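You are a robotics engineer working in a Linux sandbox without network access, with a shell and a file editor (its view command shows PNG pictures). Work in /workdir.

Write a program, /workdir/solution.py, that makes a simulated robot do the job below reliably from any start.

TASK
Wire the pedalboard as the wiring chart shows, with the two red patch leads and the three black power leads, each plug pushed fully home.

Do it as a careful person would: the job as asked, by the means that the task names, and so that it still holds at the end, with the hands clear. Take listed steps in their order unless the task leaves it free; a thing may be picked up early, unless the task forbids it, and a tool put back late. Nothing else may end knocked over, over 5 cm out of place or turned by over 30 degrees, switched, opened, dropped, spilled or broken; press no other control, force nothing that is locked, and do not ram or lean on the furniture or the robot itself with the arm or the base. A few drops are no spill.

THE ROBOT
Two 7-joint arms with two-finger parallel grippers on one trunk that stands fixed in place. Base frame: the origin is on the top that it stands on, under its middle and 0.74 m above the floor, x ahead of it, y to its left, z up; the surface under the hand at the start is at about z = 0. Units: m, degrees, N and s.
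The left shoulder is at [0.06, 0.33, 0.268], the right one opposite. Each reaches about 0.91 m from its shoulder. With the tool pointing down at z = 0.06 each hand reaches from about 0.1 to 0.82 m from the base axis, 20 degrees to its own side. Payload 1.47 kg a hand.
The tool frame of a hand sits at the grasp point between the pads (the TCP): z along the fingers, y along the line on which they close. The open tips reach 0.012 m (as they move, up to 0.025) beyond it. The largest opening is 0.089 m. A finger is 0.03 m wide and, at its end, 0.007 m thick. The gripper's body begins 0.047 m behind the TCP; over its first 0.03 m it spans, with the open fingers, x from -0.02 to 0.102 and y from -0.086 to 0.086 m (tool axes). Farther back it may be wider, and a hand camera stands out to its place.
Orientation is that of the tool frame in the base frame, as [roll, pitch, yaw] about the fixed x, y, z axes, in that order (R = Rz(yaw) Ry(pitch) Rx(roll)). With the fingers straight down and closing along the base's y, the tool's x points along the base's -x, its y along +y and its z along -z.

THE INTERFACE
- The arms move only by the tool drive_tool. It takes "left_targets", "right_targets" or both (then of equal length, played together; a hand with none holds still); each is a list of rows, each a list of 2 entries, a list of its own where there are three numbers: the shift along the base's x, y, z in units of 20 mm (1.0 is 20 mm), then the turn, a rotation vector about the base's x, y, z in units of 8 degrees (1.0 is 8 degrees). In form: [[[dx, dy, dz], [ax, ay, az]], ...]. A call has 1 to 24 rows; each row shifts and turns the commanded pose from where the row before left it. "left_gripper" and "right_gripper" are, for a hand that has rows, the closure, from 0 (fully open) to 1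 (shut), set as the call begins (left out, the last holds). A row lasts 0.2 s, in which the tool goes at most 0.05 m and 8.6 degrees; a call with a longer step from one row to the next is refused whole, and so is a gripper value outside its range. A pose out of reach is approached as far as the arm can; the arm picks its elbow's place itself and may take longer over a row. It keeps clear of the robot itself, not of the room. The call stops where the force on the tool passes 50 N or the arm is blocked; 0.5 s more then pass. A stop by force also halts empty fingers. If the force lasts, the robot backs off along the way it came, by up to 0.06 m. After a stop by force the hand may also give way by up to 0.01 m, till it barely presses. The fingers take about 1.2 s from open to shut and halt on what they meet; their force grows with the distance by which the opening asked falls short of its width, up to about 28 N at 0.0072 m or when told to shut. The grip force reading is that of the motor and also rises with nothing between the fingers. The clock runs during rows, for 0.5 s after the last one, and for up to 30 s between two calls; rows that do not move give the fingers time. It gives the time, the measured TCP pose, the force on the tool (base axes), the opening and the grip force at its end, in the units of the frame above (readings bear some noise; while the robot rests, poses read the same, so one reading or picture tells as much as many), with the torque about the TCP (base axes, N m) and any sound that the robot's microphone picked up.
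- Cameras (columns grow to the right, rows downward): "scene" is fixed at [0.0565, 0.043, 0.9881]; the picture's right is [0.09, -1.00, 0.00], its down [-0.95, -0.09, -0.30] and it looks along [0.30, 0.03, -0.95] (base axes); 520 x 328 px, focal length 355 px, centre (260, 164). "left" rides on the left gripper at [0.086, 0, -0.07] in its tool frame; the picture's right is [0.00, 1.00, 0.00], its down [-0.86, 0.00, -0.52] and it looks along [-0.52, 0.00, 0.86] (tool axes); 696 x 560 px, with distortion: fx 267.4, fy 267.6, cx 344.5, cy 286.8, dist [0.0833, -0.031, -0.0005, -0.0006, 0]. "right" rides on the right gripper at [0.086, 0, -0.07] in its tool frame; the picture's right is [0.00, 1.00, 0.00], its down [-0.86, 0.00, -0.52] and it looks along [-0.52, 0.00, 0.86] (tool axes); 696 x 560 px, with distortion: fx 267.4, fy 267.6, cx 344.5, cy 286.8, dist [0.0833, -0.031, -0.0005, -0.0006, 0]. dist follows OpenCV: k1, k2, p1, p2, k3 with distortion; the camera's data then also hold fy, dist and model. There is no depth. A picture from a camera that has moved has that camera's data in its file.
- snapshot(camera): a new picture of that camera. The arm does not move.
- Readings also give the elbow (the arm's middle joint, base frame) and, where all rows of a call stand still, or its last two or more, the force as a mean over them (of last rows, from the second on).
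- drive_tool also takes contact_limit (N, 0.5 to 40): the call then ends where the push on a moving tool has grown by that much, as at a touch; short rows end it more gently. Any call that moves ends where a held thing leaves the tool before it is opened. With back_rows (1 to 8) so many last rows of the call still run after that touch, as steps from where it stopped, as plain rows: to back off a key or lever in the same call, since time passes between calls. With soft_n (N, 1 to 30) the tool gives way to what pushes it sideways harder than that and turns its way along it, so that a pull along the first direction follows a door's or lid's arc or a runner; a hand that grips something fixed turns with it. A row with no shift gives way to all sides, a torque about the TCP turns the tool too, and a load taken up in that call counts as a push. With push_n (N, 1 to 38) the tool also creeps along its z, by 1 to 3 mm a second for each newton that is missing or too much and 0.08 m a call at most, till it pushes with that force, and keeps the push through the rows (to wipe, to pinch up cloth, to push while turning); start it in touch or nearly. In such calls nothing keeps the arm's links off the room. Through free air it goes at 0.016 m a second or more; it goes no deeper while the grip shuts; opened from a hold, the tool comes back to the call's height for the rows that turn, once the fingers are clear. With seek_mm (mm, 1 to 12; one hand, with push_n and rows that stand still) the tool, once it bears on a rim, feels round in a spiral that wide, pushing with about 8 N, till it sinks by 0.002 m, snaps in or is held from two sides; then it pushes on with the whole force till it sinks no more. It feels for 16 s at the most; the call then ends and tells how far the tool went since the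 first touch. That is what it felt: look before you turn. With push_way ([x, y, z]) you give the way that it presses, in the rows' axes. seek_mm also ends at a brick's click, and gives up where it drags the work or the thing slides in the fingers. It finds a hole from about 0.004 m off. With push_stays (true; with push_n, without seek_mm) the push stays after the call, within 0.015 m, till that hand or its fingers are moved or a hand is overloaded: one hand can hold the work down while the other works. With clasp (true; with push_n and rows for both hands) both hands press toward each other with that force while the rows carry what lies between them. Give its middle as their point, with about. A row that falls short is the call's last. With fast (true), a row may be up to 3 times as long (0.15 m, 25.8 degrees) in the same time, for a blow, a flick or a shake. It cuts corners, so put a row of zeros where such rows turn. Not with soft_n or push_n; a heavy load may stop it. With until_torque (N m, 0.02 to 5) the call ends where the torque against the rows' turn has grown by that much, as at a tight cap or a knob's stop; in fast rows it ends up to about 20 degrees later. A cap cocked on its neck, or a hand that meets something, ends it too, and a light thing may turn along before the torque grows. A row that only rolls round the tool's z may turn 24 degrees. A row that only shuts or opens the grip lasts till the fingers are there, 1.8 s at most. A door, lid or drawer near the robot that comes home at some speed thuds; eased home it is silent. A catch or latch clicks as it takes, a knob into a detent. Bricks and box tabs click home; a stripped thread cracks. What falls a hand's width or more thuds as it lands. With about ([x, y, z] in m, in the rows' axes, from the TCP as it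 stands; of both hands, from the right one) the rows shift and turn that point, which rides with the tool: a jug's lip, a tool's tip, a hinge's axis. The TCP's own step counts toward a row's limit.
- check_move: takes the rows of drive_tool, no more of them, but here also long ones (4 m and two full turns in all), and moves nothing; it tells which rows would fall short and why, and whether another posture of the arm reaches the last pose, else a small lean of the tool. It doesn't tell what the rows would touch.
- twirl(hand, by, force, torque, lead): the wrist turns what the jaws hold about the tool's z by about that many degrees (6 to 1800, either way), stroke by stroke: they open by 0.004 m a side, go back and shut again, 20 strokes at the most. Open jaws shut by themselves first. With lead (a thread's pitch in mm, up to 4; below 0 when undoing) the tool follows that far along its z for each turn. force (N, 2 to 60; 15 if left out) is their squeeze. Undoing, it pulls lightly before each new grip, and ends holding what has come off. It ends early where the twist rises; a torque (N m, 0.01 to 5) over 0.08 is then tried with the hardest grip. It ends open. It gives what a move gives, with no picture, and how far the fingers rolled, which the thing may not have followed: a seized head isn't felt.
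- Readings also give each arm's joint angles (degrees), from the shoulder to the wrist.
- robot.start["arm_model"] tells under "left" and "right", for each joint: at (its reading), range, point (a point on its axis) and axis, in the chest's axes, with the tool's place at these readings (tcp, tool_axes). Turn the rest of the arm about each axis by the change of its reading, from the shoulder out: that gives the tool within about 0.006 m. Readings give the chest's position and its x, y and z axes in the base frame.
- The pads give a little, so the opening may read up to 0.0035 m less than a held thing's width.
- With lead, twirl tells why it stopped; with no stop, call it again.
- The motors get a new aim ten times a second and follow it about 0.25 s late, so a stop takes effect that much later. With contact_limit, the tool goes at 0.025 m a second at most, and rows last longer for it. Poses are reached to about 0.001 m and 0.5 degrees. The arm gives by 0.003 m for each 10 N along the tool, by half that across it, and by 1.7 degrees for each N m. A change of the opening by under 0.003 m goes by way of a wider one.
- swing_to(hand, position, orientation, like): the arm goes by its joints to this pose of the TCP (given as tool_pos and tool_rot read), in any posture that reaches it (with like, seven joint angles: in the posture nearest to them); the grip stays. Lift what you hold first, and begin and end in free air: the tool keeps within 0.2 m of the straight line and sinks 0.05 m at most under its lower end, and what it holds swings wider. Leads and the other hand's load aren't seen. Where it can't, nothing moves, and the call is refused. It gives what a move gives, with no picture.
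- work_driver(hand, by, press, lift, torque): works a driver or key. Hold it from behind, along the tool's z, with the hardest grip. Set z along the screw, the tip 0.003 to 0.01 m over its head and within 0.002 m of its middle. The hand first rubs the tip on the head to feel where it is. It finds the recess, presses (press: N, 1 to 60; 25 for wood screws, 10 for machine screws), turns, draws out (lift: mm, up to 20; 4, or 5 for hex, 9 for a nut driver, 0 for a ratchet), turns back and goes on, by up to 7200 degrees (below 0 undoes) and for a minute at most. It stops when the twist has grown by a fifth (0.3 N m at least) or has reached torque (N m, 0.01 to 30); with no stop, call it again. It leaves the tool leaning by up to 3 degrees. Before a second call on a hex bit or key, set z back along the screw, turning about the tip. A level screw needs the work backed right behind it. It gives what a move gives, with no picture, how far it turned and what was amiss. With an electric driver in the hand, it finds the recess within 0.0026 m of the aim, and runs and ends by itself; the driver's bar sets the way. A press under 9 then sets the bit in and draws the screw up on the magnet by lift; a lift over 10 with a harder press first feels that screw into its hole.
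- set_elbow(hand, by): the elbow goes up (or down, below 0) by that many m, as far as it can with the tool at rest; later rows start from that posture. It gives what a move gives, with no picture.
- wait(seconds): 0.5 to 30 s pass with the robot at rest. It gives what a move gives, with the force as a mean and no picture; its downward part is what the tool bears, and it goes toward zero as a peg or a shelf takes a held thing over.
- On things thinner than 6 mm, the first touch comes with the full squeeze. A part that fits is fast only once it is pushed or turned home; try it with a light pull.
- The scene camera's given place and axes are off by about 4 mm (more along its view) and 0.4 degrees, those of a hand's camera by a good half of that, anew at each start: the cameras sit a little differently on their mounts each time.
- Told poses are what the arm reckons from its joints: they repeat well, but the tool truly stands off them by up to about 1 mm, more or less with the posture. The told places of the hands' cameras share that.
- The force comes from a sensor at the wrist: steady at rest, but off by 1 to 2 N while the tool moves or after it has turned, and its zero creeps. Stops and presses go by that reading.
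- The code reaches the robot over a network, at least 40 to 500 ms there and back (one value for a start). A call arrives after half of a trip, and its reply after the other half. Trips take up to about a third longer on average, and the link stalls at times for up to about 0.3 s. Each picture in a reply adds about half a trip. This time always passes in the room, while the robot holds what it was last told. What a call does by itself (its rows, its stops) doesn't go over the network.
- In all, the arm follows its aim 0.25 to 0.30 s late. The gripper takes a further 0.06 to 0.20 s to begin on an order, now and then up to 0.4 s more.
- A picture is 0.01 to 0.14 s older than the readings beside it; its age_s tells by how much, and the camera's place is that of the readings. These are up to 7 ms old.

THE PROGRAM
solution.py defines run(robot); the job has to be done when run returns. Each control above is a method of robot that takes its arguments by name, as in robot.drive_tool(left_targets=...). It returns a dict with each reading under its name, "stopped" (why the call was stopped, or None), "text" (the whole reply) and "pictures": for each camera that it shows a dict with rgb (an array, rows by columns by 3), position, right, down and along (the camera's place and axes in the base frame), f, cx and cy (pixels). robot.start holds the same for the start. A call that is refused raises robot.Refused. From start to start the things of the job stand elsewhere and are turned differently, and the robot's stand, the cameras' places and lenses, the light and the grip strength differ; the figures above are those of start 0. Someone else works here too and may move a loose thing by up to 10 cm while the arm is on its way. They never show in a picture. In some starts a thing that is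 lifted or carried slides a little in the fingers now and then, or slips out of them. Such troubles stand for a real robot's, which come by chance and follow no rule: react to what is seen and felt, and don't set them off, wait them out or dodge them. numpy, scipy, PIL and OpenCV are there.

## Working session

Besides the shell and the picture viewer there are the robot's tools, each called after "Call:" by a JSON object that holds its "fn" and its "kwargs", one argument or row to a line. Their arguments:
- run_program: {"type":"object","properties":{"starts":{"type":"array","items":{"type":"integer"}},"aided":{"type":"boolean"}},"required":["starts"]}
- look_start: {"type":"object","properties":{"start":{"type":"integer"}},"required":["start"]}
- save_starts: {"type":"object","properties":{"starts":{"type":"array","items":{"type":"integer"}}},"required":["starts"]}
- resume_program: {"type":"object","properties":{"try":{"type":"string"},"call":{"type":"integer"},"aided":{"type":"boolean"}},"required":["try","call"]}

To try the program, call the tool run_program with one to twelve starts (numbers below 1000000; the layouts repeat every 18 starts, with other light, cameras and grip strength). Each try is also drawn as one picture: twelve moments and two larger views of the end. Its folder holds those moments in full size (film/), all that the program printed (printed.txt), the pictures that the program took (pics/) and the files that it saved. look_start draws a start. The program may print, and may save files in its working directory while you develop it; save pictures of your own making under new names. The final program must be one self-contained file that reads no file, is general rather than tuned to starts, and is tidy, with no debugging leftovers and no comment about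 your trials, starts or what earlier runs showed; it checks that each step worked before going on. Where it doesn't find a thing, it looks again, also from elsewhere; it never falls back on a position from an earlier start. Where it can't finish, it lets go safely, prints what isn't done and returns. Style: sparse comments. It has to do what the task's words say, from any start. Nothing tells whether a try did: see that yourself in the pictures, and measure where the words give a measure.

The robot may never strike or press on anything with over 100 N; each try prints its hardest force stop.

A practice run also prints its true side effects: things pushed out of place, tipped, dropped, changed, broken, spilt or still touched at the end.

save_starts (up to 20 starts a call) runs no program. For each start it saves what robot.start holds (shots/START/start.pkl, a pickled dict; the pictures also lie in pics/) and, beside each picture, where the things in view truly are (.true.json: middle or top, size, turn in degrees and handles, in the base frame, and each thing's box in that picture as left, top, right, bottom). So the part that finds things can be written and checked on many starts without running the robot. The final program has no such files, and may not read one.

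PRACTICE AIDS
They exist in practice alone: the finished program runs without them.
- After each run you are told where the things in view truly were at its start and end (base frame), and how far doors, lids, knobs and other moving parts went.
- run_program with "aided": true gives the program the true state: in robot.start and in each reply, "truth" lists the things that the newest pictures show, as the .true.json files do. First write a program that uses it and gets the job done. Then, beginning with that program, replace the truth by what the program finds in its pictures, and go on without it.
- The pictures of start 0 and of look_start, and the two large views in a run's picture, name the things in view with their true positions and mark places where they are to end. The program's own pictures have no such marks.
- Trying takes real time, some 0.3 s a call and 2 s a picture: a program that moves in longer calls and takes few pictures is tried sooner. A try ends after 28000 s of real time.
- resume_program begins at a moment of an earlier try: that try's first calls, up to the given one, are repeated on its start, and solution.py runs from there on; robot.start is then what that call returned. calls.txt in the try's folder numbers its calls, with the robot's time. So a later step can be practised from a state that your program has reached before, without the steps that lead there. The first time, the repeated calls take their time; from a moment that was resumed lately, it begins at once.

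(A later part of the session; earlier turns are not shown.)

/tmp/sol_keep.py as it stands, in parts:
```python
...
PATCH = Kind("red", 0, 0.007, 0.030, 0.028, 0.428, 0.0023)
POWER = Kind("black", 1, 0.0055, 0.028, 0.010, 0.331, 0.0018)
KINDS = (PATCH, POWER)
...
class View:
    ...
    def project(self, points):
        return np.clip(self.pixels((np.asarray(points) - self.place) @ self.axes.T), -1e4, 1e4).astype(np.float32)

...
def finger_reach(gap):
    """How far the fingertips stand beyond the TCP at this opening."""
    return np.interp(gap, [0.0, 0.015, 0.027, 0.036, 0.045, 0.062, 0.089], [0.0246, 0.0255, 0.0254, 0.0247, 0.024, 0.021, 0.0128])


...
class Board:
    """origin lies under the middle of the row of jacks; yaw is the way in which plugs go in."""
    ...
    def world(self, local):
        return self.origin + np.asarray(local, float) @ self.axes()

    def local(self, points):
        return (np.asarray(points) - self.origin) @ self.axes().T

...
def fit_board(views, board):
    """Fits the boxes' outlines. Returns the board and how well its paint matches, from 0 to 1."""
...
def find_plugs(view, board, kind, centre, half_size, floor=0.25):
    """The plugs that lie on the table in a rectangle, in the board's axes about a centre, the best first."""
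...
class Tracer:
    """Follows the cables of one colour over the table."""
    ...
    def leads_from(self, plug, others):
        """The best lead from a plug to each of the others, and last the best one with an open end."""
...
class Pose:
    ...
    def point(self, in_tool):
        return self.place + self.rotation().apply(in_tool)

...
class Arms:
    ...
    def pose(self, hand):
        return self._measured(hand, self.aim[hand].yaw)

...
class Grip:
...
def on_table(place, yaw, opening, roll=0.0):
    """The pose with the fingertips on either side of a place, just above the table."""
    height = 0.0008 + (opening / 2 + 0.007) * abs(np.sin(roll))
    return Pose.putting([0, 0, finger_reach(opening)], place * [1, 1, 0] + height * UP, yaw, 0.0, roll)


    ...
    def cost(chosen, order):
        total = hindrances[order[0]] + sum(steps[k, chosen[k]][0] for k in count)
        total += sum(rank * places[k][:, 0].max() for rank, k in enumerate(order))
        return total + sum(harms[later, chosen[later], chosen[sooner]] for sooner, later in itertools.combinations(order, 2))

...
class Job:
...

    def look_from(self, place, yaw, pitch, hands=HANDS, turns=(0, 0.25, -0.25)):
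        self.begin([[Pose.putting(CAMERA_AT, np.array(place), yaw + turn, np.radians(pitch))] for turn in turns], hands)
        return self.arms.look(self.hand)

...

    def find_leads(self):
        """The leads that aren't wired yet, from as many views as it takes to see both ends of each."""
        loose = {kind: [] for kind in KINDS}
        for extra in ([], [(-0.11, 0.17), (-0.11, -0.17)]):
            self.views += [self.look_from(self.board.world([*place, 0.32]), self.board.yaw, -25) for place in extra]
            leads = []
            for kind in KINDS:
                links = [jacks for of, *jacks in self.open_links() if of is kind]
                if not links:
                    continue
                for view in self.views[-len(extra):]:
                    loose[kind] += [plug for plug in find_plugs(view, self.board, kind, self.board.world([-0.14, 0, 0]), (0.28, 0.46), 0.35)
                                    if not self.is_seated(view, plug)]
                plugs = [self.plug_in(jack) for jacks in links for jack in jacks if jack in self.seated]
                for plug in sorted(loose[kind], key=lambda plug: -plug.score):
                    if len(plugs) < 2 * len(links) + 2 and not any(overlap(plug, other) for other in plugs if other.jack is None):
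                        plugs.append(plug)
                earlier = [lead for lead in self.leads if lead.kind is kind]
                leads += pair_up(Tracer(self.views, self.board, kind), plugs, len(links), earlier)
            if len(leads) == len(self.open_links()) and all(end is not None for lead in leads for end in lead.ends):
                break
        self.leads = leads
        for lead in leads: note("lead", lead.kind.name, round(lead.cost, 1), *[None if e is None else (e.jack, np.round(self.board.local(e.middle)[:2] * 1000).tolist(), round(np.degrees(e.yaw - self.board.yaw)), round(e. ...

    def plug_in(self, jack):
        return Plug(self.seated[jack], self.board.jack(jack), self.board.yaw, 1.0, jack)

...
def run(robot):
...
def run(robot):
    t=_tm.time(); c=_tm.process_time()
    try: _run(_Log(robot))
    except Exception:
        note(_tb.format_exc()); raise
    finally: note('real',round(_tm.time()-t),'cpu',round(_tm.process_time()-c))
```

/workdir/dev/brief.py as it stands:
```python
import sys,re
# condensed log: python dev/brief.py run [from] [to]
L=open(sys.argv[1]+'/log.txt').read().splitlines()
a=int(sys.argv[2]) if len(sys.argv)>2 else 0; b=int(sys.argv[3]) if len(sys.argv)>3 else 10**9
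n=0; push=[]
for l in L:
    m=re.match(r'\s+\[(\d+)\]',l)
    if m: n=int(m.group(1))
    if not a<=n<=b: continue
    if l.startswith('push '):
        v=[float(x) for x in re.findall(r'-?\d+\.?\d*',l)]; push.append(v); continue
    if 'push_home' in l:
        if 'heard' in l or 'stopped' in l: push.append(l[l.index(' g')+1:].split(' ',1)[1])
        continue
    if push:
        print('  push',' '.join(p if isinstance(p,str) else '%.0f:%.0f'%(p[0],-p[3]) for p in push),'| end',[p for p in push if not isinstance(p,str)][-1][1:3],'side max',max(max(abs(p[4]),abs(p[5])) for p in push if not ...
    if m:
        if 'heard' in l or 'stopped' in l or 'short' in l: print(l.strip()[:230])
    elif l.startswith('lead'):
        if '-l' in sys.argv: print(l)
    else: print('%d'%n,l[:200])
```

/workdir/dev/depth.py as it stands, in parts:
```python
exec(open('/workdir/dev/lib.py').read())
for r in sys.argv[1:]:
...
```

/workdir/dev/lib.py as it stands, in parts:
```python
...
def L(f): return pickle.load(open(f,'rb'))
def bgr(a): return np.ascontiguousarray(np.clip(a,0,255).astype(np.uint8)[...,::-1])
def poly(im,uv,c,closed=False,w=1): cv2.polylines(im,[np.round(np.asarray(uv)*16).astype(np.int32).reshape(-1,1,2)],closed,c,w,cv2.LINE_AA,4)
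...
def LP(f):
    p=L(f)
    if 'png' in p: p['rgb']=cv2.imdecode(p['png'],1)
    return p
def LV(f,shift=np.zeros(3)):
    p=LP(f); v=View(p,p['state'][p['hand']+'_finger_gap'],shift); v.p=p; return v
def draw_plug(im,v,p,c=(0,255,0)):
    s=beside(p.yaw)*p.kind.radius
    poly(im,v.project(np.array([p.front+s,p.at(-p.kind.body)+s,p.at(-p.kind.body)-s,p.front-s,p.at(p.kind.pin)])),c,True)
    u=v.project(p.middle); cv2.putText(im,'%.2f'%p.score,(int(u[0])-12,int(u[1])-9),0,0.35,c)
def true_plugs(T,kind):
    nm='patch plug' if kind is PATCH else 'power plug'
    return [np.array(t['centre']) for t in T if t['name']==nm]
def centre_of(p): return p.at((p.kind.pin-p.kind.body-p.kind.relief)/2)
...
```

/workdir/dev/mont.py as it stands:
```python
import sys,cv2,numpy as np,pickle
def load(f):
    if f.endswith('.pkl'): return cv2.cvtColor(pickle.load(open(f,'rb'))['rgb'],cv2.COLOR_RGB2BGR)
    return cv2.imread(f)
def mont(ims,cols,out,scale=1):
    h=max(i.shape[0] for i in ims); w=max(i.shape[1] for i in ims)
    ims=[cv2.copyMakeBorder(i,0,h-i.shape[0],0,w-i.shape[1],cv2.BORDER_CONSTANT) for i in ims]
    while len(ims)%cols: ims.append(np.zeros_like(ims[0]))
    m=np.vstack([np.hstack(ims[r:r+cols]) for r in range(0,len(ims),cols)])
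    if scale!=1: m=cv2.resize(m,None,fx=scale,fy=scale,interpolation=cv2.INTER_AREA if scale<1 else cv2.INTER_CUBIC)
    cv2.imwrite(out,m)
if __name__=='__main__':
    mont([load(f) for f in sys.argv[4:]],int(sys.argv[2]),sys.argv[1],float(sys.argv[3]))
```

Call:
{"fn": "resume_program", "kwargs": {
  "try": "009_start21",
  "call": 246,
  "aided": true
}}

```text
start 21: the program ran to its end; ended at 363 s after 23 calls; force stops 0; side effects: none; picture: runs/011_start21/film.png
truly, at the start (base frame, m): red patch lead middle [0.346, -0.011, 0.003]; patch plug middle [0.34, 0.231, 0.007], turned 9.0 degrees; patch plug middle [0.351, -0.253, 0.007], turned 175.0 degrees; red patch lead middle [0.266, -0.087, 0.004]; patch plug middle [0.158, 0.12, 0.007], turned 37.0 degrees; patch plug middle [0.297, -0.324, 0.007], turned -177.0 degrees; black power lead middle [0.386, -0.089, 0.002]; power plug middle [0.364, 0.096, 0.005], turned -174.0 degrees; power plug middle [0.407, -0.275, 0.005], turned 7.0 degrees; black power lead middle [0.276, 0.086, 0.002]; power plug middle [0.24, 0.269, 0.005], turned -169.0 degrees; power plug middle [0.31, -0.098, 0.005], turned 11.0 degrees; black power lead middle [0.218, -0.016, 0.002]; power plug middle [0.218, 0.171, 0.005], turned -180.0 degrees; power plug middle [0.222, -0.203, 0.005], turned 1.0 degrees; pedalboard middle [0.495, 0.025, 0.039], turned -87.0 degrees
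truly, at the end (base frame, m): red patch lead middle [0.322, 0.016, 0.017]; patch plug middle [0.425, 0.16, 0.034], turned -73.0 degrees; patch plug middle [0.442, -0.118, 0.034], turned -88.0 degrees; red patch lead middle [0.278, -0.049, 0.01]; patch plug middle [0.143, 0.148, 0.007], turned -138.0 degrees; patch plug middle [0.446, -0.184, 0.034], turned -82.0 degrees; black power lead middle [0.333, -0.01, 0.015]; power plug middle [0.42, 0.077, 0.034], turned -86.0 degrees; power plug middle [0.429, -0.07, 0.034], turned 96.0 degrees; black power lead middle [0.331, 0.083, 0.018]; power plug middle [0.412, 0.192, 0.034], turned -81.0 degrees; power plug middle [0.424, -0.004, 0.034], turned 97.0 degrees; black power lead middle [0.218, -0.016, 0.002]; power plug middle [0.217, 0.171, 0.006], turned 172.0 degrees; power plug middle [0.221, -0.203, 0.006], turned 11.0 degrees; pedalboard middle [0.496, 0.025, 0.039], turned -86.0 degrees
0 0.0 12.2 -0.8 
1 0.0 12.9 -0.8 
2 0.09 14.7 -0.8 
3 0.09 14.9 -0.8 
4 0.1 17.9 -0.9 
5 0.1 17.7 -0.9 
6 0.2 19.8 -1.0 
7 0.2 19.9 -1.0 
8 0.19 21.7 -1.0 
0 0.19 19.8 -1.0 
1 0.2 19.8 -1.0 
2 0.2 18.0 -1.0 
3 0.2 17.8 -1.0 
4 0.2 15.1 -0.9 
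5 0.19 14.9 -0.9 
6 0.2 13.1 -0.8 
7 0.2 13.1 -0.8 
8 0.2 10.9 -0.8 
9 0.2 10.9 -0.7 
10 0.2 10.8 -0.7 
11 0.2 8.2 -0.6
```

```bash
cd /workdir && cp /tmp/sol_keep.py solution.py; ls runs/009_start30/ | sed -n 12,40p | tr '\n' ' '; python dev/brief.py runs/009_start30 60 106 -l | grep lead; cat > dev/replay.py <<'E'
exec(open('/workdir/dev/lib.py').read())
np.set_printoptions(suppress=True,linewidth=200)
class R: pass
LINKS=[(POWER,1,6),(POWER,4,8),(POWER,7,10),(PATCH,2,9),(PATCH,3,11)]
def pics(run): return sorted(glob.glob(run+'/p*.pkl'),key=lambda f:int(f.split('/p')[-1].split('_')[0]))
def pic(run,n): return glob.glob(run+'/p%03d_*'%n)[0]
def SV(f): return LV(f,LP(f)['shift'])
def job_at(run,n):
    f=pic(run,n); v=SV(f); r=R(); r.start=L('shots/%d/start.pkl'%(int(run.split('start')[1])%18))
    J=Job(r); J.board=fit_board([v],Board(*v.p['board']))[0]; J.views=[v]; J.links=LINKS; J.hand=v.p['hand']
    J.seated={j:PATCH if k=='red' else POWER for j,k in v.p['seated'].items()}
    later=[g for g in pics(run)[pics(run).index(f)+1:][:2] if 'find_leads' in g or 'look_from' in g]
    J.look_from=lambda *a,**k: SV(later.pop(0)) if later else v
    return J
def draw_leads(J,v):
    im=bgr(v.rgb)
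    for l,c in zip(J.leads,[(0,255,0),(255,255,0),(255,0,255),(0,255,255),(255,128,0)]):
        for u in v.project(l.path)[::2]: cv2.circle(im,(int(u[0]),int(u[1])),1,c,-1)
        for e in l.ends:
            if e is not None: draw_plug(im,v,e,c)
    return im
def draw_grip(im,v,pose,opening,c=(255,255,255)):
    for s in (-1,1):
        poly(im,v.project(pose.point(np.array([(x,s*(opening/2+y),finger_reach(opening)) for x,y in((-.015,0),(.015,0),(.015,.007),(-.015,.007))]))),c,True)
E
cat > /tmp/a.py <<'E'
exec(open('/workdir/dev/replay.py').read())
ims=[]
for n,(x,y,yaw) in ((66,(-50,165,66)),(84,(-136,16,92)),(97,(-59,-76,-89)),(106,(0,0,0))):
    n=max(int(f.split('/p')[-1].split('_')[0]) for f in pics('runs/009_start30') if 'overview' in f and int(f.split('/p')[-1].split('_')[0])<=n)
    J=job_at('runs/009_start30',n); J.find_leads(); v=J.views[0]; im=draw_leads(J,v)
    draw_grip(im,v,on_table(J.board.world([x/1000,y/1000,0]),J.board.yaw+np.radians(yaw),.016),.016)
    ims.append(cv2.resize(im[40:330,60:640],None,fx=1.5,fy=1.5,interpolation=cv2.INTER_CUBIC))
mont(ims,2,'v/a.png')
E
python /tmp/a.py >/dev/null
```

```text
p022_set_camera.pkl p025_set_camera.pkl p028_set_camera.pkl p031_set_camera.pkl p033_set_camera.pkl p036_set_camera.pkl p039_overview.pkl p041_look_closely.pkl p050_sight_jack.pkl p066_overview.pkl p075_overview.pkl p084_overview.pkl p097_overview.pkl p106_overview.pkl p108_look_closely.pkl p116_sight_jack.pkl p131_overview.pkl p134_look_closely.pkl p143_sight_jack.pkl p160_overview.pkl p173_overview.pkl p175_look_closely.pkl p184_sight_jack.pkl p200_overview.pkl p202_look_closely.pkl p211_sight_jack.pkl p237_overview.pkl p239_look_closely.pkl p247_sight_jack.pkl lead red 6.1 (None, [-147.0, -185.0], -90, 0.96) (None, [-139.0, 287.0], 88, 0.94)
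lead red 4.5 (None, [-93.0, -285.0], -92, 0.93) (None, [-75.0, 186.0], 87, 0.95)
lead black 6.0 (None, [-32.0, 220.0], 72, 0.97) (6, [-14.0, -24.0], 0, 1.0)
lead black 4.8 (None, [-103.0, -126.0], -90, 0.99) (None, [-104.0, 250.0], 90, 0.98)
lead black 2.0 (None, [-195.0, -132.0], -85, 0.97) (None, [-239.0, 241.0], 98, 0.97)
lead red 5.2 (None, [-148.0, -185.0], -91, 0.97) (None, [-139.0, 287.0], 88, 0.9)
lead red 4.8 (None, [-94.0, -283.0], -92, 0.93) (None, [-76.0, 187.0], 87, 0.94)
lead black 5.7 (None, [-31.0, 222.0], 73, 0.97) (6, [-14.0, -25.0], 0, 1.0)
lead black 4.1 (None, [-104.0, -126.0], -90, 0.98) (None, [-104.0, 249.0], 90, 0.98)
lead black 1.7 (None, [-239.0, 241.0], 98, 0.98) (None, [-196.0, -131.0], -85, 0.97)
lead red 5.6 (None, [-148.0, -185.0], -91, 0.97) (None, [-139.0, 287.0], 88, 0.95)
lead red 4.4 (None, [-93.0, -285.0], -92, 0.94) (None, [-78.0, 187.0], 87, 0.96)
lead black 5.7 (6, [-14.0, -24.0], 0, 1.0) (None, [-31.0, 223.0], 72, 0.97)
lead black 1.2 (None, [-196.0, -132.0], -85, 0.98) (None, [-239.0, 241.0], 97, 0.97)
lead black 5.0 (None, [-103.0, 249.0], 90, 0.98) (None, [-104.0, -126.0], -91, 0.97)
lead red 5.7 (None, [-143.0, 221.0], 106, 0.93) (None, [-159.0, -222.0], -131, 0.98)
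lead red 5.4 (None, [-93.0, -284.0], -92, 0.95) (None, [-77.0, 189.0], 87, 0.96)
lead black 34.4 (6, [-14.0, -25.0], 0, 1.0) (None, [-213.0, -246.0], 174, 0.46)
lead black 8.6 (None, [-103.0, -126.0], -90, 0.95) (None, [-103.0, 250.0], 90, 0.99)
lead black 1.7 (None, [-238.0, 242.0], 98, 0.98) (None, [-196.0, -130.0], -84, 0.97)
lead red 5.2 (None, [-140.0, 221.0], 105, 0.95) (None, [-157.0, -224.0], -129, 0.97)
lead red 5.2 (None, [-77.0, 187.0], 87, 0.97) (None, [-93.0, -286.0], -91, 0.93)
lead black 16.4 (6, [-14.0, -25.0], 0, 1.0) (None, [-54.0, 163.0], 76, 0.97)
lead black 1.7 (None, [-239.0, 241.0], 98, 0.97) (None, [-196.0, -131.0], -85, 0.98)
lead black 8.8 (None, [-105.0, -126.0], -92, 0.97) (None, [-104.0, 250.0], 90, 0.97)
```

View /workdir/v/a.png

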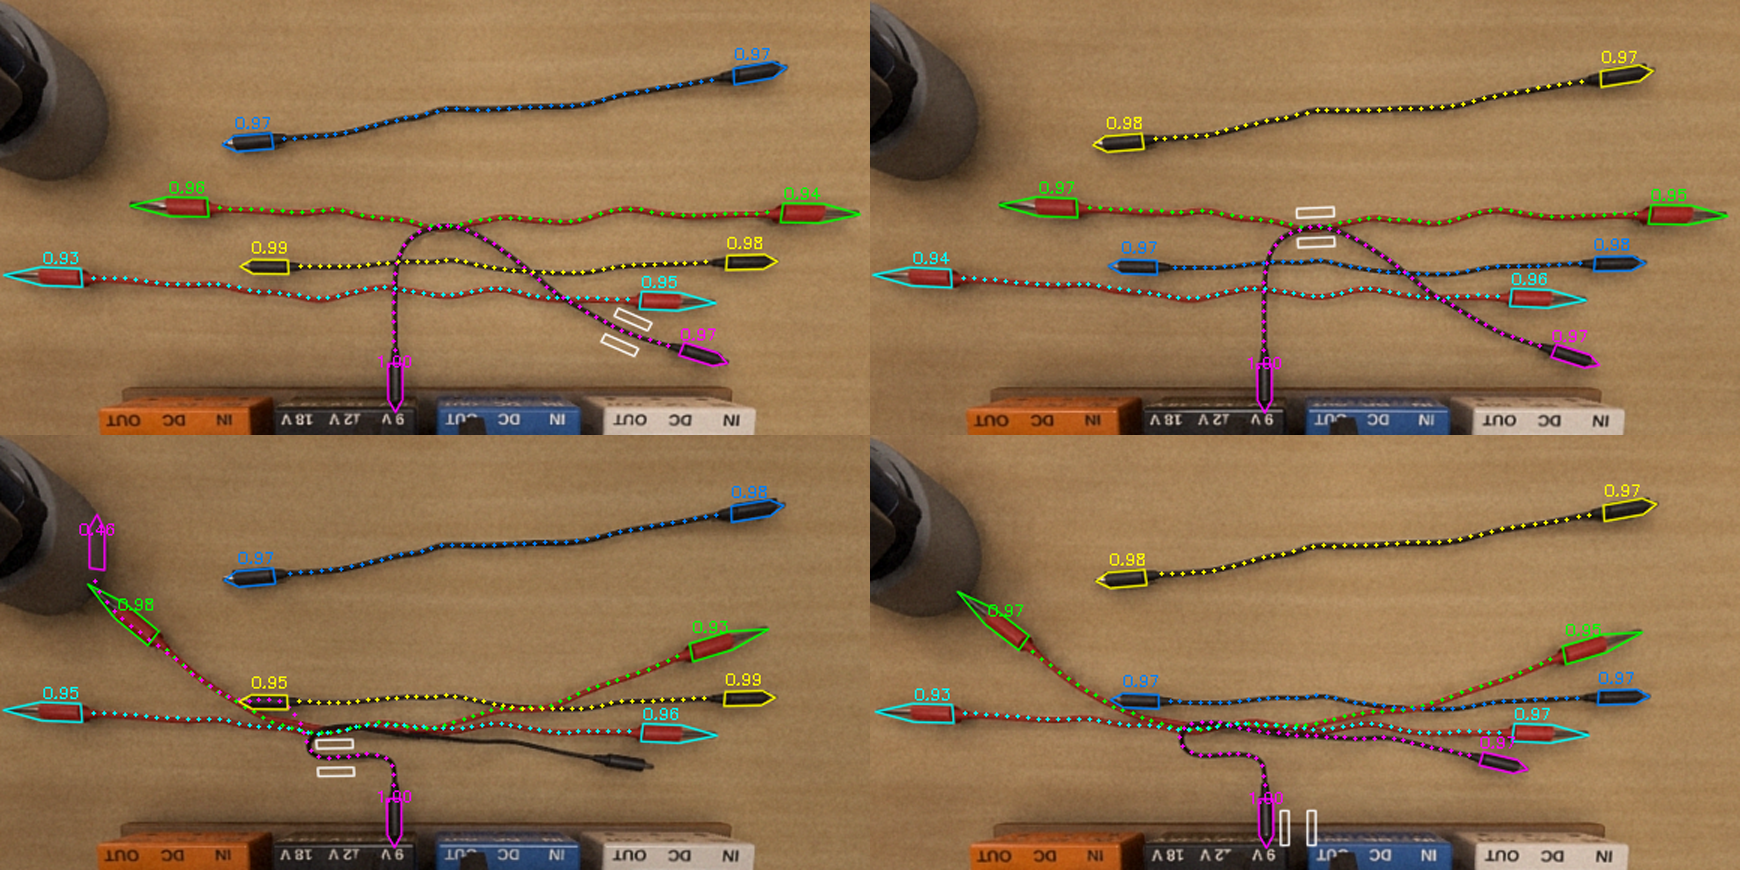

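```bash
cd /workdir && grep -h "^   \[\(69\|70\|78\|79\|100\|101\)\]" runs/009_start30/log.txt | cut -c1-420; cat > /tmp/a.py <<'E'
exec(open('/workdir/dev/replay.py').read())
J=job_at('runs/009_start30',97); v=J.views[0]
ps=find_plugs(v,J.board,POWER,J.board.world([-0.14,0,0]),(0.28,0.46),0.35)
for p in ps: print(np.round(J.board.local(p.middle)*1000),round(p.score,2))
T=Tracer([v],J.board,POWER); a=J.plug_in(6)
for l in T.leads_from(a,ps): print(l.ends[1] and np.round(J.board.local(l.ends[1].middle)*1000),round(l.cost,1),len(l.path))
for p in ps: print(np.round(J.board.local(p.middle)*1000),[(round(l.cost,1),len(l.path)) for l in T.leads_from(p,[a])])
cv2.imwrite('v/a.png',cv2.resize((255*T.cost[200:800,150:450].T).clip(0,255).astype(np.uint8),None,fx=2.5,fy=2.5))
E
python /tmp/a.py
```

```text
   [69] 136.0s come_down r [435.3, 209.5, 46.8] [179.9, 0.1, 21.8] J[55,49,0,76,0,56,34] F[0.5, 0.4, 0.5] g15.7 
   [70] 138.2s come_down r [435.4, 208.8, 29.0] [179.9, 0.1, 21.8] J[55,50,0,76,0,54,34] F[-0.1, 0.1, 0.1] g15.7 stopped in row 6 (right hand): the force on the tool changed by as much as was asked; the commanded pose now lies on the row's line, as far along as the tool got
   [78] 159.3s come_down r [436.6, 209.8, 46.2] [179.8, 0.1, 23.1] J[55,49,0,75,-1,56,32] F[0.0, -0.1, 0.0] g16.5 
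   [79] 161.5s come_down r [436.2, 209.9, 28.1] [179.8, 0.2, 23.1] J[55,51,1,75,-1,54,32] F[0.2, 0.0, 0.0] g16.5 stopped in row 5 (right hand): the force on the tool changed by as much as was asked; the commanded pose now lies on the row's line, as far along as the tool got
   [100] 216.0s come_down r [259.7, 41.5, 45.1] [-179.9, 0.0, 47.0] J[51,10,10,139,-4,31,17] F[-0.5, 0.0, 0.2] g16.5 
   [101] 218.2s come_down r [260.7, 42.8, 29.6] [179.9, 0.2, 47.0] J[51,13,10,138,-5,29,18] F[0.4, -0.4, 1.6] g16.5 stopped in row 5 (right hand): the force on the tool changed by as much as was asked; the commanded pose now lies on the row's line, as far along as the tool got
[-103.  250.    6.] 0.99
[-238.  242.    6.] 0.98
[-196. -130.    6.] 0.97
[-54. 161.   6.] 0.97
[-103. -126.    6.] 0.95
[-14. -27.   6.] 0.57
[-190. -361.    6.] 0.49
[-213. -246.    6.] 0.46
[-246. -260.    6.] 0.43
[-215. -380.    6.] 0.4
[-286. -320.    6.] 0.39
[-103.  250.    6.] 214.1 82
[-238.  242.    6.] 205.8 83
[-196. -130.    6.] 87.5 82
[-54. 161.   6.] 188.1 82
[-103. -126.    6.] 98.6 74
[-14. -27.   6.] 139.1 73
[-190. -361.    6.] 55.3 80
[-213. -246.    6.] 34.4 77
[-246. -260.    6.] 51.8 91
[-215. -380.    6.] 78.7 83
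[-286. -320.    6.] 74.4 88
None 30.4 84
[-103.  250.    6.] [(np.float64(39.9), 78), (np.float64(9.1), 84)]
[-238.  242.    6.] [(np.float64(67.6), 80), (np.float64(1.3), 84)]
[-196. -130.    6.] [(np.float64(116.6), 77), (np.float64(1.2), 84)]
[-54. 161.   6.] [(np.float64(58.5), 68), (np.float64(13.2), 84)]
[-103. -126.    6.] [(np.float64(97.7), 75), (np.float64(8.3), 84)]
[-14. -27.   6.] [(np.float64(139.4), 73), (np.float64(31.3), 84)]
[-190. -361.    6.] [(np.float64(228.2), 75), (np.float64(43.0), 84)]
[-213. -246.    6.] [(np.float64(49.6), 78), (np.float64(17.1), 84)]
[-246. -260.    6.] [(np.float64(281.1), 73), (np.float64(44.5), 84)]
[-215. -380.    6.] [(np.float64(287.0), 75), (np.float64(46.1), 84)]
[-286. -320.    6.] [(np.float64(298.0), 73), (np.float64(47.6), 84)]
```

View /workdir/v/a.png

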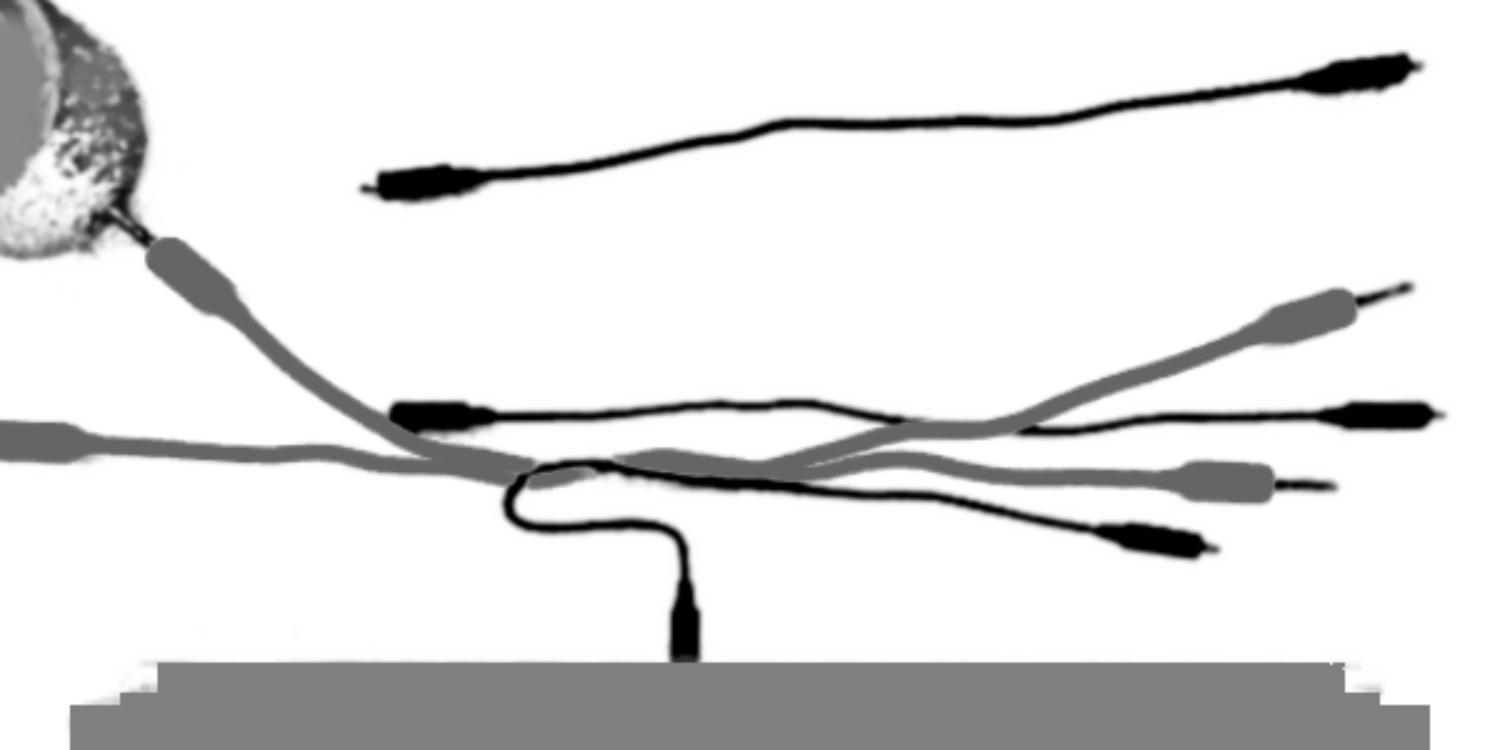

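```bash
cd /workdir && cat > /tmp/a.py <<'E'
exec(open('/workdir/dev/replay.py').read())
for run in ('runs/009_start21','runs/009_start30','runs/008_start21','runs/008_start30'):
  done={}
  for f in pics(run):
    if 'overview' not in f: continue
    p=LP(f); h=p['hand']
    if done.get(h,0)>=2: continue
    done[h]=done.get(h,0)+1
    sh=p['shift'].copy(); dz=sh[2]; sh[2]=0; v=LV(f,sh); B=Board(*p['board']); A=[];D=[]
    for k in KINDS:
        T=np.array([c for c in true_plugs(p['truth'],k) if c[2]<.009])
        for q in find_plugs(v,B,k,B.world([-.14,0,0]),(.28,.46),.85):
            c=centre_of(q); d=np.linalg.norm(T-c,axis=1)
            if d.min()<.015: A.append(B.local(T[d.argmin()])); D.append(B.local(c)-A[-1])
    A=np.array(A);D=np.array(D)
    if len(A)<4: continue
    c=np.linalg.lstsq(np.c_[np.ones(len(A)),A[:,1],A[:,1]**2],D[:,1],rcond=None)[0]
    print(run[5:],h,len(A),'cal depth %.1f'%(dz*1000),'needed depth %.1f'%(c[1]*340),'y0 %.1f'%(c[0]*1000),'quad %.1f'%(c[2]*90),'x err',np.round(D[:,0]*1000,0))
E
python /tmp/a.py
```

```text
009_start21 left 10 cal depth -3.9 needed depth -1.0 y0 0.2 quad -0.9 x err [ 0. -0.  0.  0.  1.  1.  1.  1.  1.  0.]
009_start21 right 9 cal depth 1.8 needed depth 4.7 y0 0.3 quad -2.1 x err [-3. -6. -1. -2. -3. -3. -3. -1. -1.]
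009_start21 right 9 cal depth 1.8 needed depth 5.3 y0 -0.4 quad -1.6 x err [-6. -2. -3. -2. -3. -3. -2. -0. -1.]
009_start21 left 6 cal depth -3.9 needed depth -2.4 y0 2.2 quad -5.2 x err [ 0. -0.  0. -0.  1.  1.]
009_start30 right 10 cal depth 0.2 needed depth 2.6 y0 -1.3 quad 0.3 x err [-2. -0. -1. -0. -1. -1. -0. -1.  1.  1.]
009_start30 right 9 cal depth 0.2 needed depth 3.5 y0 -0.4 quad -1.4 x err [-2.  0. -1. -1. -1. -0. -0.  1. -1.]
008_start21 left 10 cal depth -3.6 needed depth -1.4 y0 0.4 quad -1.6 x err [ 0.  0. -0.  0.  1.  1.  1.  1.  1. -0.]
008_start21 right 9 cal depth 4.6 needed depth 4.8 y0 0.9 quad -2.1 x err [-6. -2. -3. -2. -3. -3. -2. -1. -1.]
008_start21 left 9 cal depth -3.6 needed depth -1.7 y0 0.9 quad -2.4 x err [ 0.  0. -0. -1.  1.  2.  1.  0.  1.]
008_start21 right 9 cal depth 4.6 needed depth 4.5 y0 1.1 quad -2.4 x err [-5. -3. -1. -2. -3. -3. -2. -1. -1.]
008_start30 left 10 cal depth 0.0 needed depth 3.8 y0 -1.3 quad -1.4 x err [-1.  0. -1.  0.  1. -0.  2.  0.  2. -0.]
008_start30 right 10 cal depth 0.6 needed depth 2.7 y0 -0.6 quad -1.2 x err [-2. -1. -2. -1. -1.  0. -1.  1. -1. -1.]
008_start30 right 10 cal depth 0.6 needed depth 3.2 y0 -1.1 quad 0.1 x err [-2. -0. -1. -0.  1.  1. -1. -0.  1. -1.]
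```

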